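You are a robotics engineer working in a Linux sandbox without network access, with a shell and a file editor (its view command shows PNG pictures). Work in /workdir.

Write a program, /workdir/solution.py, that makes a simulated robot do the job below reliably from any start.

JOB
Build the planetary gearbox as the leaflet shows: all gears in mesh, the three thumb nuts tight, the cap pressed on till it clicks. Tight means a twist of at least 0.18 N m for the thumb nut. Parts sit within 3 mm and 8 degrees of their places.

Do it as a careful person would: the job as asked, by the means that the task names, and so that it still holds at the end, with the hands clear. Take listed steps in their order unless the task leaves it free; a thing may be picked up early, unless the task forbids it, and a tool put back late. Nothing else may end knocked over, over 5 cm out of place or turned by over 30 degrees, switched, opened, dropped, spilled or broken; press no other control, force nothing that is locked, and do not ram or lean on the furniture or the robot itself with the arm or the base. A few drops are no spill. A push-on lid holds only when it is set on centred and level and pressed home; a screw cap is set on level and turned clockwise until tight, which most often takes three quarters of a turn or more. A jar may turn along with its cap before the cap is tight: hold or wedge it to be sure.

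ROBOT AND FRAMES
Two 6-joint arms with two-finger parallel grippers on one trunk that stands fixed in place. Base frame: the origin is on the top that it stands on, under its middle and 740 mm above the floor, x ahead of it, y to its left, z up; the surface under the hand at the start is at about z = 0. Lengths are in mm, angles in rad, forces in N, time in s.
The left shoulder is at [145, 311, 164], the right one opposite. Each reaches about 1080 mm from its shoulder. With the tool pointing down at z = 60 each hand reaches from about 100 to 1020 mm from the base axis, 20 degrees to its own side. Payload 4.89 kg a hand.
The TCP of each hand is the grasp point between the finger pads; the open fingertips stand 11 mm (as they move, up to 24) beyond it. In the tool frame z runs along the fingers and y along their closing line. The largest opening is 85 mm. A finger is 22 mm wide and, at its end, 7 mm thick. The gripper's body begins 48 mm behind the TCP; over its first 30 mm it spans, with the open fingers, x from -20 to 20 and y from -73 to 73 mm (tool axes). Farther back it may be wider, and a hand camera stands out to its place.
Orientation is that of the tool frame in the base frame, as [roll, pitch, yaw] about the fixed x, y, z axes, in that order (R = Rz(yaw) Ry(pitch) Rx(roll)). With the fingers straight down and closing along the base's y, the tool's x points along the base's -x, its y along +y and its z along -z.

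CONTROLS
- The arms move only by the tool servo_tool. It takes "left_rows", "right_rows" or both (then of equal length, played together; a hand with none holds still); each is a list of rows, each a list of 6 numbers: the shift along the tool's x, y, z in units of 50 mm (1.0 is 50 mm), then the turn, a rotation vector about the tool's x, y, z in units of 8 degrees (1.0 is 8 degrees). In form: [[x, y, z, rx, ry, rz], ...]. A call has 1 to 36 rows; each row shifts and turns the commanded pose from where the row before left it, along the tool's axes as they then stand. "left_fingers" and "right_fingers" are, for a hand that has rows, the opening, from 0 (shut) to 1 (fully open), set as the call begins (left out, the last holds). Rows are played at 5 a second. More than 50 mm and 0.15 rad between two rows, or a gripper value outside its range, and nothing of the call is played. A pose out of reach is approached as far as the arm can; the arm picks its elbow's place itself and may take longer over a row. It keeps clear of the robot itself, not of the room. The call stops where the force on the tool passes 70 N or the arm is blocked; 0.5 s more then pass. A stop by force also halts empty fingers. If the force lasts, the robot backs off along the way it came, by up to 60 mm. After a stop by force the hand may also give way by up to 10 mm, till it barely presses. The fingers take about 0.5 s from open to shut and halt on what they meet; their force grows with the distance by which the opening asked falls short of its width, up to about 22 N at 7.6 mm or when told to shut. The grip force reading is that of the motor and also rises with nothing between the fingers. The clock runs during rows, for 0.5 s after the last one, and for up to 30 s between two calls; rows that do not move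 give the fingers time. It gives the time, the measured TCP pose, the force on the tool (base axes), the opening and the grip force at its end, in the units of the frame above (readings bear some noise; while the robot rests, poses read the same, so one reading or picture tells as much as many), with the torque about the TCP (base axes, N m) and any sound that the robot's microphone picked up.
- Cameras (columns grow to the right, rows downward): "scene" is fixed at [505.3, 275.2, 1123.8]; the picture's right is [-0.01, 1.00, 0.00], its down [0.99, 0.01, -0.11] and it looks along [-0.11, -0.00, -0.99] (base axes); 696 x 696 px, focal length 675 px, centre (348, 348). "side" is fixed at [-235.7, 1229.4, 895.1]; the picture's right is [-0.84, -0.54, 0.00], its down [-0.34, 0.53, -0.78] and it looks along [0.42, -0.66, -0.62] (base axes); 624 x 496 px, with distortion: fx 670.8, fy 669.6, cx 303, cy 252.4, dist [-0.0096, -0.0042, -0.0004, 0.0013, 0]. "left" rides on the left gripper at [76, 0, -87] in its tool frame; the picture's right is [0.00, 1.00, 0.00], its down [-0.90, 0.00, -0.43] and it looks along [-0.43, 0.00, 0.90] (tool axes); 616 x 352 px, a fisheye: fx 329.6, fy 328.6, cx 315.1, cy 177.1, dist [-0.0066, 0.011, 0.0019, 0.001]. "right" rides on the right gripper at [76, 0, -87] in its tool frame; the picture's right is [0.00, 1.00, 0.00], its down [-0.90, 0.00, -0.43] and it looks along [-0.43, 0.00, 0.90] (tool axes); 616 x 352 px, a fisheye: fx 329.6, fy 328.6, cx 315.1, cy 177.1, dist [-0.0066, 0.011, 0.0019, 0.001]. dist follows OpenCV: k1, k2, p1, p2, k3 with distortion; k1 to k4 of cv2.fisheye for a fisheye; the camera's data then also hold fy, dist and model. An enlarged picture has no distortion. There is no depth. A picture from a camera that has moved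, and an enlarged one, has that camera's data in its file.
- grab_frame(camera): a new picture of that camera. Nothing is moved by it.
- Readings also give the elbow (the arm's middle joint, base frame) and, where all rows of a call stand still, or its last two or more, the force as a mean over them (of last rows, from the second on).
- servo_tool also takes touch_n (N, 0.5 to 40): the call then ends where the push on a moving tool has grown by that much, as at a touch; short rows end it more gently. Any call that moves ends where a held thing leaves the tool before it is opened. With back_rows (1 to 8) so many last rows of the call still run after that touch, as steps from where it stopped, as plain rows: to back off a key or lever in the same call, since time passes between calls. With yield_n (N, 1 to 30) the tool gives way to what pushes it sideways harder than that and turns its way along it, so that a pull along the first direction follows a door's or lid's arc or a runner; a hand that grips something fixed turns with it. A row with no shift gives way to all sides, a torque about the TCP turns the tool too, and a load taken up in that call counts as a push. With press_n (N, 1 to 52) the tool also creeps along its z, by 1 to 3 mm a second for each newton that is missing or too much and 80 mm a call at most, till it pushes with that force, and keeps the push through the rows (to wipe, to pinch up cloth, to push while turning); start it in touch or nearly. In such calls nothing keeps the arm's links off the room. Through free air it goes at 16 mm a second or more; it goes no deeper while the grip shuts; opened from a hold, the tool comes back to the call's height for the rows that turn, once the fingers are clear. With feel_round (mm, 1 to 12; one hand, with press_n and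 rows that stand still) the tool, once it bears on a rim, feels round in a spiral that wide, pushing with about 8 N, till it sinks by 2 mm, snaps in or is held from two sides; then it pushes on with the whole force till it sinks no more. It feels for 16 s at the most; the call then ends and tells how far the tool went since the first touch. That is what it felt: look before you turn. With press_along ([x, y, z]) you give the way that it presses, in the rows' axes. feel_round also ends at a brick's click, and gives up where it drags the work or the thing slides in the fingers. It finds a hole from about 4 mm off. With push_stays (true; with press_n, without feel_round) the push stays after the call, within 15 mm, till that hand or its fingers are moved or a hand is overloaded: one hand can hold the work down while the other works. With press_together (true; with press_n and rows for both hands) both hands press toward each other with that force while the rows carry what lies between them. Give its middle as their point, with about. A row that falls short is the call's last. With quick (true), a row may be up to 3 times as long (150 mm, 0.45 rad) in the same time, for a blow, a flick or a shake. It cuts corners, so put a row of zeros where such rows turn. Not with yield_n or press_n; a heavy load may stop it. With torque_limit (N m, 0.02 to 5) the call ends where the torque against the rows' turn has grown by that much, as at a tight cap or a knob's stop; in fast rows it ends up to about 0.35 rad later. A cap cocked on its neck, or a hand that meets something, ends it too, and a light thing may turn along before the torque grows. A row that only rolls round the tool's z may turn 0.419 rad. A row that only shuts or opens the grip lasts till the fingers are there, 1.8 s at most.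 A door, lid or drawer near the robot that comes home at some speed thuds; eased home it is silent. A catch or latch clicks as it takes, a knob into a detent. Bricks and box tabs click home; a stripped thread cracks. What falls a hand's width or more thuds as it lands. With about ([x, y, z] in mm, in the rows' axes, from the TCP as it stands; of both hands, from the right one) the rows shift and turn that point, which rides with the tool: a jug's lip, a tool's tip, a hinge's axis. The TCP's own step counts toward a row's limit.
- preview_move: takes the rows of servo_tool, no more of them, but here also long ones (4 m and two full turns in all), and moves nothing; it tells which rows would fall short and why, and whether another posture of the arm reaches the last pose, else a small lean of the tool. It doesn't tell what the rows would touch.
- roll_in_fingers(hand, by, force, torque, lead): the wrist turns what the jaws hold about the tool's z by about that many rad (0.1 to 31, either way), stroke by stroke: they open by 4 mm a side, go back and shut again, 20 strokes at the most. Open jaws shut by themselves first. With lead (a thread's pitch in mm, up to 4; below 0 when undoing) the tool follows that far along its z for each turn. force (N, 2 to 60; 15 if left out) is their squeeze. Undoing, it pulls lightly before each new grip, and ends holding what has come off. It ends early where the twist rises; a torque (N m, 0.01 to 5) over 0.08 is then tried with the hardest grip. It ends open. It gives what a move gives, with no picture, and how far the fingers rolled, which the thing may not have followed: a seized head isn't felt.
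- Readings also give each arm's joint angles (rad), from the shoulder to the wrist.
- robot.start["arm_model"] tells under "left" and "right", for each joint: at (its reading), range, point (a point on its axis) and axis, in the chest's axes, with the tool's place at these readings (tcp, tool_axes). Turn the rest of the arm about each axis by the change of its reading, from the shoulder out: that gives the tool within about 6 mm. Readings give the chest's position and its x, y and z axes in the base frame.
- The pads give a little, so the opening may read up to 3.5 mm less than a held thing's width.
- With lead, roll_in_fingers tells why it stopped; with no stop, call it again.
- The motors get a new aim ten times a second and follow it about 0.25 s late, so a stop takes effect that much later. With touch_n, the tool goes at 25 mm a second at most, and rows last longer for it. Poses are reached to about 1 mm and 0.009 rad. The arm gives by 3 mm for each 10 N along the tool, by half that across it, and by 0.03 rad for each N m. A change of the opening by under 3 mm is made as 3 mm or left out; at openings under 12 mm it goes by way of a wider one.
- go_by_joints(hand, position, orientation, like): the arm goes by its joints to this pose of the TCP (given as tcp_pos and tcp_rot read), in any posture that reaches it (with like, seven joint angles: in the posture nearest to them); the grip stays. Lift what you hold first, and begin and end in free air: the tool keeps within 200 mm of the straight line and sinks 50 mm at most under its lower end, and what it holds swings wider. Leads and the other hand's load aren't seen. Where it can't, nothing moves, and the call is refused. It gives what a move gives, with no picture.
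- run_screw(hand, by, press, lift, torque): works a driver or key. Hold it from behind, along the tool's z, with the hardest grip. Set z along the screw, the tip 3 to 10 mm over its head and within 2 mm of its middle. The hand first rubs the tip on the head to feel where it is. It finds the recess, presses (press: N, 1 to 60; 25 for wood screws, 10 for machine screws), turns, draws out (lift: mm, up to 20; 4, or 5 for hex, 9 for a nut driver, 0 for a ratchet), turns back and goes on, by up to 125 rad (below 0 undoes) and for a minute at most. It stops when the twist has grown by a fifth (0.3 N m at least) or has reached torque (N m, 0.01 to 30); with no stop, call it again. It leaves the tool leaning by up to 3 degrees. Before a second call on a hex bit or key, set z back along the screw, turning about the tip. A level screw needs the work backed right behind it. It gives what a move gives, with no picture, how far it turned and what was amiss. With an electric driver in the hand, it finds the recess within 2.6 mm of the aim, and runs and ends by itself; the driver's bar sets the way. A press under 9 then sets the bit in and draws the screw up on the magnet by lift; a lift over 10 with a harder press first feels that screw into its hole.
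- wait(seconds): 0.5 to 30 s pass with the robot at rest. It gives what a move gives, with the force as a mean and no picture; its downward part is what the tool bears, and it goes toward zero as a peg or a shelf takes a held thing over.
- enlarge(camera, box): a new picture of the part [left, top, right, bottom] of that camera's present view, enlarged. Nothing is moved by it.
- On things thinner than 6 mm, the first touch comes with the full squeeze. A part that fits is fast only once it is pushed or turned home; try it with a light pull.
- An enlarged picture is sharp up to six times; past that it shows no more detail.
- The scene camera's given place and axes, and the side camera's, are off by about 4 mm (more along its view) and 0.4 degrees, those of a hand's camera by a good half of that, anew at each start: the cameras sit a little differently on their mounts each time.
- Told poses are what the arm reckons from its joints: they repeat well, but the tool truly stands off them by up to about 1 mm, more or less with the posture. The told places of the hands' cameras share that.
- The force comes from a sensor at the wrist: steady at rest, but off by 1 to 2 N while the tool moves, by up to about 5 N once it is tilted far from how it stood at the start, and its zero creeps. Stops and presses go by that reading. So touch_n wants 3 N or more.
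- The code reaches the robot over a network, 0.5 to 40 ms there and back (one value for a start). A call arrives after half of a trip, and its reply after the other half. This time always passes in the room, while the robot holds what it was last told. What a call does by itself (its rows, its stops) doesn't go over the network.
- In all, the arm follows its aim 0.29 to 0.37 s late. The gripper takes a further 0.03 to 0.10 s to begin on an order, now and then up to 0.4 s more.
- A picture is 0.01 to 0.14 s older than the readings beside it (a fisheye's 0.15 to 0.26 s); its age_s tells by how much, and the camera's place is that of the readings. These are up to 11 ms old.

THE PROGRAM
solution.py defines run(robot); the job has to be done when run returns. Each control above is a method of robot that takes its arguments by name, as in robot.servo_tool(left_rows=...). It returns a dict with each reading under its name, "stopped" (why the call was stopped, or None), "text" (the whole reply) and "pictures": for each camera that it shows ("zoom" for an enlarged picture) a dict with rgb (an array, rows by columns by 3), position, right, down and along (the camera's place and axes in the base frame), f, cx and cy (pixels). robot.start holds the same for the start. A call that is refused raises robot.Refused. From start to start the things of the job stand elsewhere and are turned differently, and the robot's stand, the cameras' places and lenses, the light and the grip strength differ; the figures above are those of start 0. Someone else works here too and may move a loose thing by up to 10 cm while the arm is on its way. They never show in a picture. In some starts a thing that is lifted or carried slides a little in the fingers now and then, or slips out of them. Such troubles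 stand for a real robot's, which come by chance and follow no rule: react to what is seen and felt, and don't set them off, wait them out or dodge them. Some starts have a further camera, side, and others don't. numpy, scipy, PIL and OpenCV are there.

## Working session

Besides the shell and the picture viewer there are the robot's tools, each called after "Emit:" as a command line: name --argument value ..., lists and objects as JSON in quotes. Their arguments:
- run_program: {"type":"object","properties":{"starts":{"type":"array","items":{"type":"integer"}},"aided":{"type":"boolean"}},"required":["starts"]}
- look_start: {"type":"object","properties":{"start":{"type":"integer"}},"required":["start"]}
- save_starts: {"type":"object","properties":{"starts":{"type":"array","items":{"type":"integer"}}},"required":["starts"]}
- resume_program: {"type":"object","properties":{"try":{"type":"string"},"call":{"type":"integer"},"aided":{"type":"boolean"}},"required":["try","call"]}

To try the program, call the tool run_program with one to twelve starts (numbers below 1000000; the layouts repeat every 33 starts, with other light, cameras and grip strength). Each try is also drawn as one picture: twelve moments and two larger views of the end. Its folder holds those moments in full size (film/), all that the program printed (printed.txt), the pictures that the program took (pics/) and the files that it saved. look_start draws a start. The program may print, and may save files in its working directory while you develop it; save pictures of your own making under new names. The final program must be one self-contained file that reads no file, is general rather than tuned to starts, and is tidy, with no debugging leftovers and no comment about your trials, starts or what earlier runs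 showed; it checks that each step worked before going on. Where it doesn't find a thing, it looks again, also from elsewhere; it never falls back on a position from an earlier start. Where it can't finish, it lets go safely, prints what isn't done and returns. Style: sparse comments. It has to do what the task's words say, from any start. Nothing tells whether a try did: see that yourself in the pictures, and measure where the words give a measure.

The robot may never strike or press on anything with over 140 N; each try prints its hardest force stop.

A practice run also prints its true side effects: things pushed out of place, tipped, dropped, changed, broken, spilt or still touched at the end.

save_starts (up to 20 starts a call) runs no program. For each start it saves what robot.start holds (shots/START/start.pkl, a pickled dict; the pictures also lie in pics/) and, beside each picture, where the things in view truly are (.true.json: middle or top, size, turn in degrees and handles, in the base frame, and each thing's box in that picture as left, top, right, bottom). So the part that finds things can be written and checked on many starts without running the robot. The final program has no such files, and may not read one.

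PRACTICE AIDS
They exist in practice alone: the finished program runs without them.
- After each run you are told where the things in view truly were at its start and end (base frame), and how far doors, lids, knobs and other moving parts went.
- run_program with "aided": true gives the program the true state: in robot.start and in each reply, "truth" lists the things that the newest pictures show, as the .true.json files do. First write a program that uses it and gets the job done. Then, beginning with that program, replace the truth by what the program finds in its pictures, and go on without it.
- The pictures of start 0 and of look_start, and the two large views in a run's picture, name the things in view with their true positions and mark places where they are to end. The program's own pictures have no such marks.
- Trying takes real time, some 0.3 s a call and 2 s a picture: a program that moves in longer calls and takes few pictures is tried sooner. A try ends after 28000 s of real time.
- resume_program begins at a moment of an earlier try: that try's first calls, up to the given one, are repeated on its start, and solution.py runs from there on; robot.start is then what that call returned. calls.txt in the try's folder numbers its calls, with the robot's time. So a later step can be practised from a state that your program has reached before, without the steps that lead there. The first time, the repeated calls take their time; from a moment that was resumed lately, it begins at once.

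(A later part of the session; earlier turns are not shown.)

```bash
cd /workdir && cat src/k_job.py src/z_dev.py; cat build.py
```

```text
# ---------------------------------------------------------------- the job

class Step(NamedTuple):
    """A part goes to a place in its host's frame, and first meets something that far above it."""
    name: str
    host: str
    at: np.ndarray
    entry: float


STEPS = [Step('bearing', 'base', 38.4 * UP, 5),
         Step('output carrier', 'base', 21.5 * UP, 25),
         Step('ring', 'base', 45.8 * UP, 62.6),
         *[Step('planet', 'output carrier', pin, 17.4) for pin in polar(29.8, PINS, 30.5)],
         Step('middle carrier', 'output carrier', 30.5 * UP, 15.1),
         Step('ring', 'base', 70 * UP, 38.4),
         *[Step('planet', 'middle carrier', pin, 17.4) for pin in polar(29.8, PINS, 23.8)],
         Step('sun', 'middle carrier', 23.8 * UP, 15.1),
         Step('lid', 'base', 94.2 * UP, 38),
         Step('bearing', 'lid', 10 * UP, 28),
         *[Step('nut', 'base', post, 9.6) for post in polar(60, POSTS, 99)],
         Step('crank', 'sun', 36.2 * UP, 20),
         Step('cap', 'sun', 48.2 * UP, 8)]
LET_GO_ABOVE = {'bearing': 2.9, 'planet': 2, 'nut': 7.5, 'cap': 2.5}
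PRESS = {'bearing': [12], 'nut': [48], 'cap': [30, 45]}
TIGHT, TOO_TIGHT = 1.0, 3.5
PITCH, THREAD = 1 / (2 * np.pi), 6.0
TWIST_WANTED, TWIST_NEEDED = 0.26, 0.2


class Job(Hands):
    def __init__(self, robot):
        super().__init__(robot)
        self.gearbox = None

    def prepare(self):
        self.hunt(lambda: self.named('base'))
        if not self.named('base'):
            raise Trouble('the base was not found')
        for arm in self.arms:
            if not arm.calibrated:
                self.calibrate(arm)
        self.gearbox = Gearbox(self)

    def find(self, name):
        """Makes sure that all parts of this name are known, and gives the loose ones that are to be taken first."""
        for camera in self.cameras:
            if name in self.missing():
                self.scan(camera)
        if name in self.last_seen:
            centre, last = self.gearbox.pose[:3, 3], self.last_seen[name]
            for point in [centre] * (flat_gap(last, centre) < 150) + [last] * (flat_gap(last, centre) > 40):
                self.rummage(name, point)
        self.hunt(lambda: name not in self.missing())
        if name in self.missing():
            raise Hopeless(f'one {name} was not found')
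        loose = self.named(name, False)
        return [thing for thing in loose if flat_gap(thing.middle, self.gearbox.pose[:3, 3]) < 90] or loose

    def fetch(self, step):
        """Takes a part for the step so that it can be fitted, and gives the arm that holds it."""
        grip, (seats, unlike) = GRIPS[step.name][0], self.gearbox.seats(step)
        for limit in (TIGHT, TIGHT, TOO_TIGHT, TOO_TIGHT):
            loose, tools, choices = self.find(step.name), grip.tools(), []
            fitting = {arm: (self.effort(arm, seats[:, None] @ tools + 4 * RAISE, grip.width + 6.5, None)
                             + unlike[:, None]).min(0) for arm in self.arms}
            fitter = min(self.arms, key=lambda arm: fitting[arm].min())
            for arm, thing in itertools.product(self.arms, loose):
                cost = self.effort(arm, thing.pose @ tools, grip.width + 13, thing) + fitting[arm]
                choices.append((cost.min() - fitting[fitter].min(), arm, thing, tools[cost.argmin()]))
            cost, arm, thing, tool = min(choices, key=lambda choice: choice[0])
            log('fetch', step.name, arm.name, thing.place, 'cost', cost, 'unavoidable', fitting[fitter].min(), 'tilt', tilt_of(thing.pose) / DEG)  # dev
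            if cost < limit:
                self.pick(arm, thing, grip, tool)
                return arm
            self.bring_out(thing, fitter)
        raise Trouble(f'the {step.name} will not stand upright')

    def easiest_grip(self, thing, grip, tools, extra=0.0):
        """Which arm takes the thing most easily, and with which of the tool poses, as (effort, arm, grip, pose)."""
        cost = np.array([self.effort(arm, thing.pose @ tools, grip.width + 13, thing) for arm in self.arms]) + extra
        which, best = np.unravel_index(cost.argmin(), cost.shape)
        return cost.min(), self.arms[which], grip, tools[best]

    def bring_out(self, thing, fitter):
        """Takes a part from where or how it cannot be taken for fitting, and stands it on a free spot."""
        choices = [(TOO_TIGHT, None, None, None)]
        for grip in GRIPS[thing.name]:
            ways = list(grip.ways_to_move(thing))
            if ways:
                choices.append(self.easiest_grip(thing, grip, *map(np.array, zip(*ways))))
        cost, arm, grip, tool = min(choices, key=lambda choice: choice[0])
        if arm is None:
            self.lose(thing)
            raise Trouble(f'the {thing.name} cannot be taken where it lies')
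        log('bring out', thing.name, arm.name, cost, 'tilt', tilt_of(thing.pose) / DEG, np.linalg.norm(lean_of(tool)) / DEG, apply(tool, 24 * UP))  # dev
        self.pick(arm, thing, grip, tool)
        self.put_down(arm, fitter)

    def aim(self, arm, step):
        """Brings the load over its seat, and gives the tool's pose with the load seated."""
        seats, unlike = self.gearbox.seats(step)
        tools = seats @ inverse(arm.hold)
        best = (self.effort(arm, tools + 4 * RAISE, arm.gripped + 6.5, arm.load) + unlike).argmin()
        top = max(part.cloud[:, 2].max() for part in self.gearbox.parts)
        self.approach(arm, tools[best], max(step.entry + 40, top + 16 - seats[best][2, 3]))
        if step.name == 'crank':
            arm.move(shifted(arm.goal, 26 * arm.goal[:3, 1]), 9, rest=2)
        sabotage(self, arm, step)  # dev
        self.check_hold(arm)
        seats, _ = self.gearbox.seats(step, self.gearbox.measure(arm, self.gearbox.last(step.host)))
        target = min(seats @ inverse(arm.hold), key=lambda T: np.linalg.norm((T - tools[best])[:3, :3]))
        if flat_gap(target[:3, 3], tools[best][:3, 3]) > 15:
            raise Trouble(f'the place of the {step.name} has moved')
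        return target

    def lower(self, arm, target, entry, force=9):
        """Feels the load down to the target, and rocks it where it catches; tells whether it got there."""
        axis = apply(target @ arm.hold, 0 * UP)
        twist = min(6 * DEG, 1.4 / arm.load.shape.radius) * bool(arm.load.shape.fold)
        arm.play(straight(arm.goal, at_height(target, arm.goal[2, 3] - 3), 5, even)
                 + straight(at_height(target, arm.goal[2, 3] - 3), shifted(target, UP * (entry + 5)), 12, even))
        for reach in (0, 0.8, 1.2, 1.8):
            if arm.width < arm.gripped - 5:
                break
            if reach:
                here = at_height(target, arm.goal[2, 3])
                arm.press([shifted(turned_about(here, axis, UP * twist * np.sin(1.5 * a)), polar(reach, a))
                           for a in np.arange(1, 17) * np.pi / 4] + [here], 4)
            arm.move(shifted(target, -0.8 * UP), 2, touch_n=force)
            log('  lower', reach, 'left', arm.pose[:3, 3] - target[:3, 3])  # dev
            if arm.pose[2, 3] - target[2, 3] < 1 + 0.6 * reach:
                return True
        return False

    def inspect(self, arm, thing, step):
        """Looks at a part that has been let go of, and gives how far it stands above its seat."""
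        view = self.gearbox.locate(arm)
        if thing.size < 50:
            view = arm.look(thing.middle, thing.size + 14)
        place = self.gearbox.place_of(step)
        guesses = [at_height(thing.pose, place[2] + z) for z in np.arange(0, step.entry + 4, 5)]
        T, score = match(thing.shape, view.past(self.things, thing), guesses, 6)
        level, level_score = fit(thing.shape, view, upright(place, yaw_of(T)), (2, 2, 0, 0, 0, bool(thing.shape.fold)))
        log('inspect', keep('inspect', view, kind=thing.name, pose=T), thing.name, score, T[:3, 3] - place, tilt_of(T) / DEG, 'level', level_score, level[:3, 3] - place)  # dev
        if score < 0.38:
            self.lose(thing)
            raise Trouble(f'the {thing.name} is not where it was put')
        thing.pose = level if level_score > score - 0.04 and flat_gap(level[:3, 3], place) < 1 else T
        return self.gearbox.misfit(thing, step)

    def push(self, arm, thing, step, force):
        """Pushes the part home with the fingertips; on a nut they turn as well."""
        opening = {'nut': 17, 'bearing': 15 * (step.host == 'lid')}.get(step.name, 0)
        top = self.gearbox.place_of(step) + UP * thing.shape.height
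        target = downward(top + UP * tip_length(opening), yaw_of(arm.goal))
        arm.move(shifted(target, UP * 25), opening=opening, rest=3)
        arm.move(shifted(target, UP * 8), 5, touch_n=6)
        arm.move(shifted(target, -UP * 4), 1.5, touch_n=5)
        arm.move(shifted(arm.goal, -UP * 0.6 * GIVE * force), 1.5)
        arm.press([arm.goal] * 6, force)
        log('  pushed', arm.pose[:3, 3] - target[:3, 3], arm.sounds)  # dev
        thing.pushed = True
        thing.fast = self.tighten(arm, force) > TWIST_NEEDED if step.name == 'nut' else 'snap' in arm.sounds
        for rise in (5, 45):
            arm.move(frame(target[:3, 3] + UP * rise, arm.goal[:3, :3]), 9, rest=2)

    def stroke_range(self, arm):
        """How far the wrist can turn back and on."""
        ends = []
        for way in (-1, 1):
            angles = way * np.radians(np.arange(0, 360, 10))
            strain = self.strain(arm, [arm.pose @ upright(yaw=a) for a in angles], hand_boxes(34), 5)
            ends.append(angles[np.logical_and.accumulate(strain < max(strain[0], 0.2) + 0.2)][-1])
        return ends

    def run_down(self, arm, height):
        """Turns the held nut down by about that height, until it bears; the grip slips before the base turns."""
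        start, (back, on) = arm.goal, self.stroke_range(arm)
        log('range', back / DEG, on / DEG)  # dev
        angle, turned, stops = 0.0, 0.0, 0

        def turning(a, b, deeper=0.0):
            shares = np.r_[0, even(int(abs(b - a) / 0.4) + 1)]
            return [arm.goal] + [start @ upright(UP * (deeper + PITCH * (turned + t * max(b - a, 0))), a + t * (b - a))
                                 for t in shares]
        while on > back and stops < 3 and PITCH * turned < height + (-1.2 if stops else 0.5):
            stops = 0 if arm.play(turning(angle, on, 0.6), arm.gripped - 3, torque_limit=0.075) else stops + 1
            stroke = (yaw_of(start) - yaw_of(arm.goal) - angle + 0.3) % (2 * np.pi) - 0.3
            log('  stroke end' if stops else '  stroke', turned + stroke, arm.torque, arm.force, arm.width)  # dev
            end, turned, angle = angle + stroke, turned + stroke, max(back, on - 3.2) if stops else back
            arm.play(turning(end, angle), arm.gripped + 8.5)
        log('  seat', *nut_state(self, arm))  # dev

    def tighten(self, arm, force):
        """Turns the nut by pressing on its top, which outdoes the grip and holds the base still; gives the twist."""
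        twists, centred = [0.0] * 5, arm.pose
        for _ in range(min(int(self.stroke_range(arm)[1] / 0.18), 15)):
            unstrained = shifted(arm.goal, (GIVE / 2 * arm.force + 0.7 * (centred - arm.pose)[:3, 3]) * [1, 1, 0])
            if arm.press([unstrained, unstrained @ upright(yaw=0.18)], force):
                twists.append(arm.torque[2])
            log('  twist', arm.torque, arm.force, arm.width)  # dev
            if np.mean(twists[-5:]) > TWIST_WANTED:
                break
        log('  tight', np.round(twists[5:], 2), *nut_state(self, arm))  # dev
        return np.mean(twists[-5:])

    def insert(self, step):
        """Sets a part on its seat; gives the arm that hovers over it, and the part."""
        arm = next((arm for arm in self.arms if arm.load), None) or self.fetch(step)
        thing, target = arm.load, self.aim(arm, step)
        arm.sounds, short = '', LET_GO_ABOVE.get(step.name, 0)
        if not self.lower(arm, shifted(target, UP * short), step.entry - short):
            raise Trouble(f'the {step.name} did not go in')
        if step.name == 'nut':
            arm.move(target, 1, touch_n=4)
            log('  nut on', arm.pose[:3, 3] - target[:3, 3])  # dev
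            self.run_down(arm, THREAD)
        self.let_go(arm, 50)
        return arm, thing

    def resume(self, step):
        """Goes on with a part that already stands at its seat, if there is one."""
        for thing in [] if any(arm.load for arm in self.arms) else self.find(step.name):
            misfit = self.gearbox.misfit(thing, step)
            if step.name == 'nut' and misfit < 7.5 and not (thing.fast and misfit < SEATED):
                grip = GRIPS['nut'][0]
                _, arm, _, tool = self.easiest_grip(thing, grip, grip.tools())
                self.grasp(arm, thing, grip, tool)
                self.run_down(arm, misfit)
                self.let_go(arm, 50)
                return arm, thing
            if misfit < SEATED + 2 * (step.name in PRESS and not thing.pushed):
                return self.hover(thing.place, thing.middle[2] + 100), thing
        return None

    def fit_part(self, step):
        if self.gearbox.lost:
            self.recover(unload=True)
            self.gearbox.locate(self.hover(self.gearbox.pose[:3, 3], HIGH))
        arm, thing = self.resume(step) or self.insert(step)
        misfit = self.inspect(arm, thing, step)
        for force in PRESS.get(step.name, []):
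            if not thing.fast and misfit < (SEATED if step.name == 'nut' else 6):
                self.push(arm, thing, step, force)
                misfit = self.inspect(arm, thing, step)
        if misfit > SEATED or (step.name in ('nut', 'cap') and not thing.fast):
            raise Trouble(f'the {step.name} is not seated')
        self.gearbox.add(thing, step)

    def recover(self, unload):
        """Lifts the hands clear, and notes a lost load or puts a doubtful one down."""
        for arm in self.arms:
            if arm.goal[2, 3] < 190:
                arm.move(at_height(arm.goal, min(arm.goal[2, 3] + 90, 200)), 9, rest=2)
            if arm.lost_load():
                self.lose(arm.load)
                arm.load = None
                self.scan(self.hover(arm.pose[:3, 3], 330))
            if arm.load and unload:
                self.put_down(arm, arm)

    def attempt(self, task, *arguments):
        """Does the task, and begins it again after each trouble for as long as that makes sense."""
        mishaps, trouble, self.leeway, self.refused = 0, None, 0.0, []
        while mishaps < 12:
            try:
                if trouble and (not isinstance(trouble, NoWay) or mishaps % 1 == 0):
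                    self.recover(isinstance(trouble, (BadHold, NoWay)) or int(mishaps) % 3 == 2)
                return task(*arguments)
            except (Trouble, self.robot.Refused) as error:
                log('TROUBLE', error)  # dev
                trouble = error
                mishaps += 0.25 if isinstance(trouble, NoWay) else 1
                self.leeway = min(self.leeway + 0.04 * isinstance(trouble, NoWay), 0.6)
        raise Hopeless(trouble)

    def retire(self):
        self.recover(unload=True)
        for arm in self.arms:
            if arm.goal[2, 3] < 250:
                self.travel(arm, at_height(arm.goal, 260))


def run(robot):
    if robot.start['clock'] > 5 and 'probe' in globals(): return probe(robot)  # dev
    robot = Counted(robot)  # dev
    job, steps = Job(robot), list(STEPS)
    del steps[:restore(job)]  # dev
    try:
        job.attempt(job.survey)
        job.attempt(job.prepare)
        while steps:
            checkpoint(job, len(STEPS) - len(steps))  # dev
            job.attempt(job.fit_part, steps[0])
            steps.pop(0)
    except Hopeless as reason:
        print(f'Stopped because {reason}. Not fitted:', ', '.join(step.name for step in steps))
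    try:
        job.attempt(job.retire)
    except Hopeless as reason:
        print(f'The hands are not clear because {reason}.')


import sys, time, pickle, os
np.set_printoptions(precision=2, suppress=True, linewidth=220)
_LOG = []
def log(*a):
    if not _LOG: _LOG.extend([sys.stdout if os.environ.get('OFFLINE') else open('log.txt', 'w'), time.time()])
    print('%5.0f' % (time.time() - _LOG[1]), *[round(float(x), 2) if isinstance(x, (float, np.floating)) else x for x in a], file=_LOG[0], flush=True)
def extra(text):
    return ' | '.join(l for l in text.split('\n') if not l.startswith(('left_', 'right_', 'chest', 'head pan', 'left joints', 'right joints', 'clock')))[:420]
_KEEP = [0]
def keep(name, view, **k):
    if os.environ.get('OFFLINE'): return
    _KEEP[0] += 1
    with open('views.pkl', 'ab') as f:
        pickle.dump(dict(k, n=_KEEP[0], name=name, jpg=cv2.imencode('.png', view.rgb)[1].tobytes(), eye=view.eye, axes=view.axes, f=view.f, middle=view.middle, tool=view.tool, wood=view.wood), f)
    return _KEEP[0]
RESUME = None
class Counted:
    def __init__(self, robot):
        self.robot, self.n, self.Refused, self.start, self.now = robot, 0, robot.Refused, robot.start, robot.start
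        if RESUME:
            import base64, zlib
            self.saved = pickle.loads(zlib.decompress(base64.b85decode(RESUME))); self.start = self.saved['start']; self.n = self.saved['n']
    def __getattr__(self, k):
        def call(**a):
            self.n += 1
            return getattr(self.robot, k)(**a)
        return call
def checkpoint(job, done):
    log('=== STEP', done, STEPS[done].name, 'call', job.robot.n)
    if os.environ.get('OFFLINE'): return
    start = dict(job.robot.start); start['pictures'] = {k: dict(p, rgb=0 * p['rgb'] + 100) for k, p in start['pictures'].items()}
    d = dict(done=done, n=job.robot.n, start=start, things=[(t.name, t.pose, t.seat) for t in job.things], parts=[job.things.index(p) for p in job.gearbox.parts], filled=job.clutter.filled, refused=job.refused,
             arms=[{k: v for k, v in vars(a).items() if k not in ('robot', 'lens', 'load')} for a in job.arms], wood=[c.wood for c in job.cameras])
    import zlib
    with open('states.pkl', 'ab') as f: pickle.dump((done, d['n'], zlib.compress(pickle.dumps(d))), f)
def restore(job):
    if not RESUME: return 0
    d = job.robot.saved
    for name, pose, seat in d['things']:
        job.things.append(Thing(name, pose)); job.things[-1].seat = seat
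    job.gearbox = Gearbox(job); job.gearbox.parts = [job.things[i] for i in d['parts']]
    job.clutter.filled, job.refused, job.surveyed = d['filled'], d['refused'], True
    for a, v in zip(job.arms, d['arms']): vars(a).update(v); a.read(job.robot.now)
    for c, w in zip(job.cameras, d['wood']): c.wood = w
    job.survey = job.prepare = lambda: None
    return d['done']
_SAB = {}
def sabotage(job, arm, step):
    if not SABOTAGE: return
    k = [i for i, s in enumerate(STEPS) if s is step][0]
    if not _SAB:
        _SAB['rng'] = np.random.default_rng(int(abs(job.robot.start['left_tcp_pos'][0]) * 10) + SABOTAGE)
        _SAB['first'] = _SAB['rng'].choice([0, 1, 2, 3, 5, 6, 8, 10, 11, 13, 15, 17, 17, 18, 18])
    rng = _SAB['rng']
    if k in _SAB or k < _SAB['first'] or (k > _SAB['first'] and rng.random() < 0.7): _SAB[k] = 0; return
    _SAB[k] = 1
    p = job.gearbox.pose[:3, 3] + polar(85 * np.sqrt(rng.random()), rng.random() * 6.28) - arm.load.middle
    p = p * [1, 1, 0] * (rng.random() > 0.2)
    log('SABOTAGE', p)
    arm.move(shifted(arm.goal, p), 15, rest=1)
    arm.play([arm.goal], arm.gripped + 8, rest=3)
    arm.move(shifted(arm.goal, 25 * UP))
    arm.play([arm.goal], 0, rest=3)
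    raise Trouble('dropped on purpose')
SABOTAGE = 0
def nut_state(job, arm):
    view = arm.look(np.r_[arm.pose[:2, 3], 108], 26)
    T, score = match(SHAPES['nut'], view, [upright((*arm.pose[:2, 3], z)) for z in (99, 102, 105)], 5)
    keep('nut', view, kind='nut', pose=T)
    return 'nutyaw', (-yaw_of(T) / DEG) % 45, 'z', T[2, 3] - job.gearbox.pose[2, 3], 'score', score, 'hand', -yaw_of(arm.pose) / DEG
import glob,sys,re
final='final' in sys.argv
s=''.join(open(f).read() for f in sorted(glob.glob('/workdir/src/*.py')) if not (final and 'z_dev' in f))
if final: s=''.join(l for l in s.splitlines(True) if not l.rstrip().endswith('# dev'))
for a in sys.argv[1:]:
    if a.endswith('.py'): s+='\n\n'+open(a).read()
for a in sys.argv[1:]:
    if '@' in a:
        import pickle,base64
        r,k=a.split('@'); f=open(f'/workdir/runs/{r}/states.pkl','rb')
        while True:
            done,n,blob=pickle.load(f)
            if done==int(k): break
        s+='\nRESUME = %r\n'%base64.b85encode(blob); print('resume at call',n)
if 'sab' in ' '.join(sys.argv): s=s.replace('SABOTAGE = 0','SABOTAGE = '+[a for a in sys.argv if a.startswith('sab')][0][3:])
compile(s,'solution.py','exec')
open('/workdir/solution.py','w').write(s); print(len(s.splitlines()),'lines')
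```

```bash
cd /workdir; cat src/a_geo.py src/b_shape.py src/c_parts.py src/d_view.py
```

```text
"""Builds the two-stage planetary gearbox. Lengths are in mm, angles in rad."""
import contextlib
import functools
import itertools
from typing import NamedTuple

import cv2
import numpy as np
from scipy import ndimage
from scipy.optimize import least_squares
from scipy.spatial.transform import Rotation

cv2.setNumThreads(1)
DEG = np.pi / 180
UP = np.array([0.0, 0.0, 1.0])


# ---------------------------------------------------------------- frames

def unit(v):
    v = np.asarray(v, float)
    return v / (np.linalg.norm(v, axis=-1, keepdims=True) + 1e-12)


def wrap(angle, period=2 * np.pi):
    return (angle + period / 2) % period - period / 2


def polar(r, angle, z=0.0):
    return np.stack(np.broadcast_arrays(r * np.cos(angle), r * np.sin(angle), z), -1).astype(float)


def turn(rotvec):
    return cv2.Rodrigues(np.asarray(rotvec, float))[0]


def rotvec(R):
    return Rotation.from_matrix(R[:3, :3]).as_rotvec()


def frame(p=(0, 0, 0), R=np.eye(3)):
    T = np.eye(4)
    T[:3, :3], T[:3, 3] = R, p
    return T


def upright(p=(0, 0, 0), yaw=0.0):
    return frame(p, turn(UP * yaw))


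def downward(p=(0, 0, 0), yaw=0.0):
    """Tool pose with the fingers straight down and the hand camera on the side of yaw."""
    return frame(p, turn(UP * yaw) @ np.diag([1.0, -1.0, -1.0]))


def inverse(T):
    return frame(-T[:3, :3].T @ T[:3, 3], T[:3, :3].T)


def apply(T, P):
    return np.asarray(P, float) @ T[:3, :3].T + T[:3, 3]


def shifted(T, by):
    return frame(T[:3, 3] + by, T[:3, :3])


def at_height(T, z):
    return shifted(T, UP * (z - T[2, 3]))


def turned_about(T, point, vec):
    R = turn(vec)
    return frame(point + R @ (T[:3, 3] - point), R @ T[:3, :3])


def yaw_of(T):
    return np.arctan2(T[1, 0], T[0, 0])


def tilt_of(T):
    return np.arccos(np.clip(T[2, 2], -1, 1))


def heading(v):
    return np.arctan2(v[1], v[0])


def flat_gap(a, b):
    return float(np.hypot(a[0] - b[0], a[1] - b[1]))


# ---------------------------------------------------------------- shapes of the parts

class Shape:
    """Edges of a part, with height maps of its top and underside to tell which edges are hidden."""
    CELL = 0.2

    def __init__(self, radius, height, fold, spacing):
        self.radius, self.height, self.fold, self.spacing = radius, height, fold, spacing
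        self.size, self.half = np.hypot(radius, height / 3), int(radius / self.CELL) + 4
        n = 2 * self.half + 1
        self.top, self.under = np.full((n, n), -99, 'f4'), np.full((n, n), 999, 'f4')
        self.points, self.tangents = np.zeros((0, 3)), np.zeros((0, 3))
        self.walls, self.ribs, self.marks = [], [], []

    def grid(self):
        axis = (np.arange(2 * self.half + 1, dtype='f4') - self.half) * self.CELL
        return np.meshgrid(axis, axis, indexing='ij', sparse=True)

    def solid(self, inside, low, high):
        self.top = np.where(inside, np.maximum(self.top, high), self.top).astype('f4')
        self.under = np.where(inside, np.minimum(self.under, low), self.under).astype('f4')

    def edge(self, points, tangents):
        self.points = np.vstack([self.points, points])
        self.tangents = np.vstack([self.tangents, np.broadcast_to(tangents, np.shape(points))])

    def between(self, a, b):
        a, b = np.asarray(a, float), np.asarray(b, float)
        n = max(1, round(np.linalg.norm(b - a) / self.spacing))
        return a + (np.arange(n)[:, None] + 0.5) / n * (b - a)

    def line(self, a, b):
        self.edge(self.between(a, b), unit(np.subtract(b, a)))

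    def circle(self, r, z, at=(0, 0, 0)):
        n = 6 * max(2, round(r / self.spacing))
        angles = np.arange(n) * 2 * np.pi / n
        self.edge(polar(r, angles, z) + at, polar(1, angles + np.pi / 2))

    def mark(self, colour, r, z, at=(0, 0, 0)):
        self.marks.append((colour, polar(r, np.arange(24) * 15 * DEG, z) + at))
        return self

    def lathe(self, profile, at=(0, 0, 0)):
        """Body of revolution; the profile (r, z) runs from the outer foot up and inward."""
        x, y = self.grid()
        r = np.hypot(x - at[0], y - at[1])
        radii, heights = np.array(profile, float)[::-1].T
        self.solid((r >= radii[0]) & (r <= radii[-1]), heights.min(),
                   np.interp(r, radii + 1e-6 * np.arange(len(radii)), heights))
        for radius, z in profile:
            if radius > 0:
                self.circle(radius, z, at)
        for (r0, z0), (r1, z1) in zip(profile, profile[1:]):
            if r0 == r1 and z1 > z0:
                self.walls.append((np.asarray(at, float), r0, z0, z1))

    def prism(self, corners, low, high):
        corners = np.asarray(corners)[:, :2]
        mask = np.zeros(self.top.shape, 'u1')
        cv2.fillPoly(mask, [np.round((corners[:, ::-1] / self.CELL + self.half) * 16).astype('i4')], 1, shift=4)
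        self.solid(mask > 0, low, high)
        for z in (low, high):
            for a, b in zip(corners, np.roll(corners, -1, 0)):
                self.line([*a, z], [*b, z])

    def teeth(self, count, phase, flank, low, high, roof):
        """Teeth with roof-shaped ends; the flank lists (radius, half width) from the inside out."""
        x, y = self.grid()
        r, off = np.hypot(x, y), wrap(np.arctan2(y, x) - phase, 2 * np.pi / count)
        along, across = r * np.cos(off), abs(r * np.sin(off))
        radii, widths = np.array(flank).T
        width = np.interp(along, radii, widths, left=-1, right=-1)
        drop = roof * across / np.maximum(width, 0.1)
        self.solid(across <= width, low + drop, high - drop)
        for k in range(count):
            T = upright(yaw=phase + k * 2 * np.pi / count)
            self.line(*apply(T, [(radii[0], 0, high), (radii[-1], 0, high)]))
            for tip in apply(T, [(radii[widths.argmin()], side * widths.min(), 0) for side in (-1, 1)]):
                self.ribs.append(self.between(tip + UP * (low + roof), tip + UP * (high - roof)))
            for side, z in itertools.product((-1, 1), (low + roof, high - roof)):
                for (r0, w0), (r1, w1) in zip(flank, flank[1:]):
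                    self.line(*apply(T, [(r0, side * w0, z), (r1, side * w1, z)]))

    def inside(self, P, slack=0.0):
        i, j = (np.clip(np.rint(P[..., k] / self.CELL).astype(int) + self.half, 0, 2 * self.half) for k in (0, 1))
        return (P[..., 2] < self.top[i, j] - slack) & (P[..., 2] > self.under[i, j] + slack)

    def finish(self):
        side = np.cross(self.tangents, UP) * 0.45
        real = ~(self.inside(self.points + side, -0.05) & self.inside(self.points - side, -0.05))
        self.points, self.tangents = self.points[real], self.tangents[real]
        return self

    def hides(self, P, eye):
        rays, bound = unit(eye - P), np.hypot(self.radius, self.height / 2)
        to_middle = UP * self.height / 2 - P
        nearest = (to_middle * rays).sum(1)
        near = (np.linalg.norm(to_middle - nearest[:, None] * rays, axis=1) < bound) & (nearest > -bound)
        hidden = np.zeros(len(P), bool)
        if near.any():
            starts, rays = (P + rays * (nearest - bound).clip(0)[:, None])[near].astype('f4'), rays[near].astype('f4')
            reach = min(2 * bound, ((self.height - starts[:, 2]) / rays[:, 2].clip(0.01)).max())
            steps = np.r_[0.8:6:0.6, 6:max(reach, 0) + 7:1.5].astype('f4')
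            hidden[near] = self.inside(starts[:, None] + rays[:, None] * steps[:, None], 0.15).any(1)
        return hidden

    def cloud(self):
        return self.points[np.unique(np.round(self.points / 4), axis=0, return_index=True)[1]]

    def edges(self, eye):
        """Points and tangents of the edges that are seen from eye, in the part's own frame."""
        points, tangents, from_the_side = [self.points], [self.tangents], abs(unit(eye)[2]) < 0.6
        for rib in self.ribs if from_the_side else []:
            points.append(rib)
            tangents.append(np.broadcast_to(UP, rib.shape))
        for at, r, low, high in self.walls:
            gap = flat_gap(eye, at)
            if gap > r + 0.15 * abs(eye[2]):
                for side in (-1, 1):
                    foot = at + polar(r, heading(eye - at) + side * np.arccos(r / gap))
                    points.append(self.between(foot + UP * low, foot + UP * high))
                    tangents.append(np.broadcast_to(UP, points[-1].shape))
        points, tangents = np.vstack(points), np.vstack(tangents)
        across = np.cross(tangents, unit(eye - points))
        seen = ~(self.hides(points + 0.3 * unit(across), eye) & self.hides(points - 0.3 * unit(across), eye))
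        seen &= np.linalg.norm(across, axis=1) >= 0.8 * from_the_side
        return points[seen], tangents[seen]



POSTS = np.radians([90, 210, 330])
PINS = np.radians([30, 150, 270])
FLANK = [(11.8, 1.88), (14, 2.04), (15.5, 1.62), (17.2, 0.76)]


def base_shape():
    s = Shape(70, 109, 3, 2.5)
    s.lathe([(55, 35.5), (55, 45.8), (48, 45.8), (48, 43.4), (15.15, 43.4), (14.15, 42.4), (14.15, 38.4), (7.95, 38.4)])
    for at in polar(60, POSTS):
        s.lathe([(8.9, 10), (8.9, 45.8), (2.9, 45.8), (2.9, 107.3), (2, 108.4), (0, 108.4)], at)
    return s.finish().mark('dull', 51.5, 45.8)


def board_shape():
    s = Shape(107, 12, 4, 4)
    s.prism(polar(106, np.radians([45, 135, 225, 315])), 0, 12)
    return s.finish()


def bearing_shape():
    s = Shape(14, 8, 0, 1.5)
    s.lathe([(13.86, 0.55), (13.86, 7.8), (6.05, 7.8)])
    s.finish()
    s.circle(11.7, 8)
    s.circle(8.2, 8)
    return s.mark('red', 10, 8)


def carrier_shape(plate, geared):
    s = Shape(38, plate + 21.2, 3, 2)
    top = plate + 5
    s.lathe([(16, plate), (16, top), (6, top), (6, top + 13.65), (4.6, top + 15.1), (0, top + 15.1)])
    for angle in PINS:
        s.prism(apply(upright(yaw=angle), [(5, -8, 0), (30, -8, 0), (30, 8, 0), (5, 8, 0)]), plate, top)
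        s.lathe([(8, plate), (8, top), (4, top), (4, top + 14.8), (2.82, top + 16.2), (0, top + 16.2)],
                polar(30, angle))
    if geared:
        s.teeth(12, 0, FLANK, 0, 10, 2.1)
        s.lathe([(11.5, 0), (11.5, plate), (0, plate)])
    else:
        s.lathe([(6, 1.45), (6, plate), (0, plate)])
        s.circle(4.6, 0)
    return s.finish().mark('green' if geared else 'red', 12, top)


def ring_shape():
    s = Shape(69, 23.6, 3, 3)
    s.lathe([(55, 0), (55, 23.6), (48, 23.6)])
    for at in polar(60, POSTS):
        s.lathe([(8.45, 0), (8.45, 23.6), (3.3, 23.6)], at)
    s.teeth(36, 0, [(42.8, 0.65), (48, 3.3)], 3.5, 17.5, 2.8)
    return s.finish().mark('blue', 51.5, 23.6)


def planet_shape():
    s = Shape(17.5, 18, 12, 1.5)
    s.teeth(12, 0, FLANK, 0, 10, 2.1)
    s.lathe([(11.9, 0), (11.9, 9.5), (8, 9.5), (8, 17.5), (7.57, 18), (4.26, 18)])
    return s.finish().mark('yellow', 9.5, 9.5)


def sun_shape():
    s = Shape(17.5, 56, 6, 1.5)
    s.teeth(12, 0, FLANK, 0, 10, 2.1)
    s.lathe([(11.3, 0), (11.3, 17), (5.8, 17), (5.8, 36.2), (0, 36.2)])
    hexagon = polar(5.6, np.arange(6) * 60 * DEG)
    s.prism(hexagon, 36.2, 47.2)
    s.lathe([(3.63, 47.2), (3.63, 55), (2.6, 56), (0, 56)])
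    s.finish()
    for corner in hexagon:
        s.line(corner + 37 * UP, corner + 47 * UP)
    return s.mark('orange', 8.5, 17)


def lid_shape():
    s = Shape(69, 15, 3, 2.5)
    s.lathe([(55, 0), (55, 5), (19, 5), (19, 15), (15.1, 15), (14.15, 14), (14.15, 10), (7.4, 10)])
    for at in polar(60, POSTS):
        s.lathe([(8.85, 0), (8.85, 5), (3.4, 5)], at)
    return s.finish().mark('dull', 17, 15)


def nut_shape():
    s = Shape(13.1, 17, 8, 1.2)
    angles = np.arange(64) * np.pi / 32
    s.prism(polar(12.25 + 0.8 * np.cos(8 * angles), angles), 7, 17)
    s.lathe([(7.2, 0), (7.2, 7), (0, 7)])
    s.finish()
    s.circle(4.5, 17)
    s.circle(3.3, 17)
    return s.mark('grey', 8.5, 17)


def crank_shape():
    s = Shape(44, 32, 1, 1.5)
    s.lathe([(11, 0), (11, 12), (0, 12)])
    s.prism([(8, -6.9), (42.6, -6.9), (42.6, 6.9), (8, 6.9)], 0, 6.6)
    s.lathe([(7, 6.6), (7, 29.7), (5, 32), (0, 32)], (36, 0, 0))
    s.finish()
    for a, b in itertools.pairwise(polar(5.95, np.arange(7) * 60 * DEG, 12)):
        s.line(a, b)
    return s.mark('grey', 8.5, 12).mark('red', 3, 30, (36, 0, 0))


def cap_shape():
    s = Shape(9, 12, 0, 1.2)
    s.lathe([(9, 0), (9, 10), (7, 12), (0, 12)])
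    return s.finish().mark('white', 4.5, 12)


def holder_shape():
    s = Shape(19.5, 31, 0, 2)
    s.lathe([(19.5, 0), (19.5, 31), (7, 31)])
    return s.finish().mark('dull', 13, 31)


SHAPES = {'base': base_shape(), 'bearing': bearing_shape(), 'output carrier': carrier_shape(25.5, False),
          'middle carrier': carrier_shape(18.8, True), 'ring': ring_shape(), 'planet': planet_shape(),
          'sun': sun_shape(), 'lid': lid_shape(), 'nut': nut_shape(), 'crank': crank_shape(), 'cap': cap_shape(),
          'holder': holder_shape()}
BOARD = board_shape()

# ---------------------------------------------------------------- pictures and pose fitting

OPPONENT = np.array([[0.45, 0.45, 0.45], [0.9, -0.9, 0.0], [0.5, 0.5, -1.0]], 'f4')


class View:
    """A pinhole picture with its camera's place and axes (rows: right, down, along)."""

    def __init__(self, picture, eye=None, axes=None):
        self.rgb = np.ascontiguousarray(picture['rgb'])
        self.eye = np.asarray(picture['position'] if eye is None else eye, float)
        self.axes = unit([picture[k] for k in ('right', 'down', 'along')]) if axes is None else axes
        self.f = picture['f']
        self.middle = np.array([picture['cx'], picture['cy']], float)
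        self.screens, self.others, self.tool, self.wood = [], [], None, None

    def past(self, things, *meant):
        """From now on, the things other than those meant may hide what is looked for."""
        self.others = [thing for thing in things if thing not in meant and self.covers(thing.cloud, -20).any()]
        return self

    def smooth(self):
        return cv2.GaussianBlur(cv2.transform(self.rgb.astype('f4'), OPPONENT), (0, 0), 0.9)

    def grain(self):
        return grain_of(cv2.GaussianBlur(self.smooth, (0, 0), 0.8))

    def hues(self):
        r, g, b = np.moveaxis(np.log(cv2.GaussianBlur(self.rgb.astype('f4'), (0, 0), 0.8) + 8), 2, 0)
        return np.dstack([r - g, g - b, g])

    def wood_hue(self):
        spots = np.mgrid[100:560:10, -600:600:10, 0:1].reshape(3, -1).T
        hues = sample(self.hues, self.project(spots[self.shows(spots)])[None])[0]
        return np.median(hues[hues[:, 1] >= np.percentile(hues[:, 1], 85) - 0.22], 0)

    def colours(self):
        """Masks of the colours, judged against the wood of the bench."""
        u, v, light = np.moveaxis(self.hues - self.wood, 2, 0)
        masks = {'yellow': (v > 0.4) & (u < 0.15) & (u > -0.35), 'orange': (v > 0.3) & (u > 0.22) & (v > 0.7 * u),
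                 'green': (u < -0.45) & (v > -0.25), 'blue': (v < -0.62) & (u < 0),
                 'red': (u - 0.55 * v > 0.2) & (v < 0.7 * u)}
        plain = ~np.logical_or.reduce(list(masks.values()))
        dull = plain & ((v < -0.2) | (light < -0.8))
        grey = (dull | plain & (v + 0.25 * light < -0.24)) & (light < -0.15)
        return {**masks, 'dull': dull, 'grey': grey, 'white': dull & (light > -0.3), 'wood': plain & ~dull}

    def share(self, colour, P):
        """How many of the points in view have this colour."""
        P = P[self.shows(P)]
        return float(self.mask_at(self.colours[colour], P).mean()) if len(P) else 0.0

    def mask_at(self, mask, P):
        u, v = np.moveaxis(self.project(P).clip(0, np.array(mask.shape[::-1]) - 1).astype(int), -1, 0)
        return mask[v, u]

    def project(self, P):
        d = (np.asarray(P, float) - self.eye) @ self.axes.T
        return self.middle + self.f * d[..., :2] / np.maximum(d[..., 2:], 1.0)

    def on_plane(self, uv, z):
        d = (np.asarray(uv, float) - self.middle) / self.f @ self.axes[:2] + self.axes[2]
        return self.eye + d * (z - self.eye[2]) / d[..., 2:]

    def scale(self, P):
        return self.f / max((P - self.eye) @ self.axes[2], 1.0)

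    def covers(self, P, border=4):
        uv = self.project(P)
        return ((uv > border) & (uv < np.array(self.rgb.shape[1::-1]) - border)).all(-1)

    def shows(self, P):
        seen = self.covers(P)
        for screen in self.screens + [thing.hides for thing in self.others]:
            seen[seen] = ~screen(P[seen], self.eye)
        return seen

    def edges(self, shape, T):
        P, along = shape.edges(apply(inverse(T), self.eye))
        seen = self.shows(apply(T, P))
        return P[seen], along[seen]

    def trace(self, T, P, along):
        uv = self.project(apply(T, P))
        return uv, unit(self.project(apply(T, P + 0.05 * along)) - uv)[:, ::-1] * [1, -1]

    def snap(self, uv, normal, reach):
        """Offset along each normal to the likeliest edge in the picture, and that edge's contrast."""
        steps = np.arange(-np.ceil(reach) - 1.5, np.ceil(reach) + 1.6, 0.5)
        line = uv[:, None] + steps[:, None] * normal[:, None]
        beside = (normal[:, ::-1] * [1, -1])[:, None]
        colour = sum(sample(self.smooth, line + k * beside) for k in (-1.5, 0, 1.5)) / 3
        slope = np.linalg.norm(colour[:, 2:] - colour[:, :-2], axis=2)
        a, b, c, steps = slope[:, :-2], slope[:, 1:-1], slope[:, 2:], steps[2:-2]
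        merit = np.where((b > a) & (b >= c), np.sqrt(b) * np.exp(-0.7 * (steps / reach) ** 2), 0)
        pick = np.arange(len(uv)), merit.argmax(1)
        a, b, c = a[pick], b[pick], c[pick]
        offset = steps[pick[1]] + np.clip(0.25 * (a - c) / (a - 2 * b + c - 1e-6), -0.5, 0.5)
        return offset, np.where(merit[pick] > 0, b, 0)


def sample(image, uv):
    uv = (uv - 0.5).astype('f4')
    return cv2.remap(image, uv[..., 0], uv[..., 1], cv2.INTER_LINEAR, borderMode=cv2.BORDER_REPLICATE)


def fit(shape, view, T, spread, axes=np.eye(3), reaches=(1.6, 1.0, 0.6, 0.4, 0.3), prior=None, pivot=(0, 0, 0)):
    """Moves a pose until the shape's edges lie on the picture's; gives it and the share of edges that do.

    spread tells how far the pose may be from prior: mm along the axes, then degrees about them.
    """
    prior = T if prior is None else prior
    spread = np.asarray(spread, float) * [1, 1, 1, DEG, DEG, DEG]
    for step, reach in enumerate(reaches):
        if step in (0, len(reaches) - 2):
            P, along = view.edges(shape, T)
        if len(P) < 12:
            return T, 0.0
        centre = apply(T, pivot)
        scale = view.scale(centre)
        pixels = max(reach * scale, 1.2 + 2.5 * reach)
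        uv, normal = view.trace(T, P, along)
        offset, contrast = view.snap(uv, normal, pixels)
        strength = contrast ** 2 / (contrast ** 2 + 6)
        weight = strength / (1 + (2.5 * offset / pixels) ** 2) * 60 / len(P) / max(0.1 * scale, 0.5) ** 2
        world = apply(T, P)
        slant = ((uv - view.middle) * normal).sum(1, keepdims=True) / view.f
        pull = (normal @ view.axes[:2] - slant * view.axes[2]) * view.f / ((world - view.eye) @ view.axes[2:].T)
        J = np.hstack([pull @ axes, np.cross(world - centre, pull) @ axes]) * spread
        away = np.r_[(centre - apply(prior, pivot)) @ axes, rotvec(T[:3, :3] @ prior[:3, :3].T) @ axes]
        away = np.divide(away, spread, out=np.zeros(6), where=spread > 0)
        change = spread * np.linalg.solve(J.T @ (J * weight[:, None]) + np.eye(6), J.T @ (weight * offset) - away)
        T = shifted(turned_about(T, centre, axes @ change[3:]), axes @ change[:3])
    return T, agreement(view, *view.trace(T, P, along), max(0.3 * scale, 1.0))


def agreement(view, uv, normal, slack):
    """From 0 for chance to 1 where a clear edge runs the right way through every point."""
    spots = uv[:, None] + np.linspace(-slack, slack, 3)[:, None] * normal[:, None]
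    return float((sample(view.grain, spots).mean(1) * doubled(normal)).sum(1).mean())


def doubled(normal):
    return np.stack([normal[:, 0] ** 2 - normal[:, 1] ** 2, 2 * normal[:, 0] * normal[:, 1]], 1)


def grain_of(image):
    """The direction of the edges at each pixel, as a vector of twice the angle that fades with contrast."""
    gx, gy = (cv2.Sobel(image, cv2.CV_32F, *d, scale=1 / 4) for d in ((1, 0), (0, 1)))
    xx, yy, xy = (gx * gx).sum(2), (gy * gy).sum(2), (gx * gy).sum(2)
    return np.dstack([xx - yy, 2 * xy]) / (xx + yy + 1.5 * np.median(xx + yy) + 2)[..., None]


def search(shape, view, poses, span, coloured=True, pixels_per_mm=None, taken=()):
    """Slides each pose level by up to span; gives the best match of each, best first, as (score, pose)."""
    scale = view.scale(poses[0][:3, 3])
    shrink = min(1.0, (pixels_per_mm or 6.5 / np.sqrt(shape.radius)) / scale)

    def small(image):
        return cv2.resize(image.astype('f4'), None, fx=shrink, fy=shrink, interpolation=cv2.INTER_AREA)
    marks = shape.marks if coloured else []
    layers = np.dstack([grain_of(small(view.smooth)), *(small(view.colours[colour]) for colour, _ in marks)])
    slide, half = int(span * scale * shrink) + 1, int(np.hypot(shape.radius, shape.height) * scale * shrink * 1.2)
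    layers, found = cv2.GaussianBlur(layers, (0, 0), 0.6), []
    for T in poses:
        P, along = view.edges(shape, T)
        centre = apply(T, UP * shape.height / 2)
        corner = np.floor(view.project(centre) * shrink).astype(int) - half
        template = np.zeros((2 * half + 1, 2 * half + 1, layers.shape[2]), 'f4')

        def stamp(uv, layer, values):
            u, v = (np.floor(uv * shrink).astype(int) - corner).clip(0, 2 * half).T
            np.add.at(template[..., layer], (v, u), values)
        uv, normal = view.trace(T, P, along)
        stamp(uv, slice(2), doubled(normal) / max(len(P), 20))
        for k, (_, spots) in enumerate(marks):
            stamp(view.project(apply(T, spots)), 2 + k, 0.3 / len(spots) / len(marks))
        window = cv2.warpAffine(layers, np.c_[np.eye(2), slide - corner], (2 * (half + slide) + 1,) * 2)
        response = cv2.matchTemplate(window, template, cv2.TM_CCORR)
        for point in taken:
            spot = (view.project(point) - view.project(centre)) * shrink + slide
            cv2.circle(response, np.rint(spot).astype(int), 4, -1, cv2.FILLED)
        _, score, _, at = cv2.minMaxLoc(response)
        moved = view.on_plane(view.project(centre) + (np.array(at) - slide) / shrink, centre[2])
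        found.append((score, shifted(T, moved - centre)))
    return sorted(found, key=lambda result: -result[0])


def nearby_turns(shape, most):
    """Turns of a part about its axis, close enough together for a search."""
    count = int(min(most, np.pi / (shape.fold or 99)) * 3 * np.sqrt(shape.radius) + 0.5)
    return [upright(yaw=k / 3 / np.sqrt(shape.radius)) for k in range(-count, count + 1)]


def match(shape, view, poses, span):
    """The pose near one of those given that fits best, and its score."""
    spin = 4 * bool(shape.fold or tilt_of(poses[0]) > 0.3)
    found = search(shape, view, [T @ turned for T in poses for turned in nearby_turns(shape, 0.4)], span)
    return max((fit(shape, view, T, (3, 3, 5, 3, 3, spin), reaches=(2, 1.6, 1, 0.6, 0.4, 0.3)) for _, T in found[:4]),
               key=lambda result: result[1])
```

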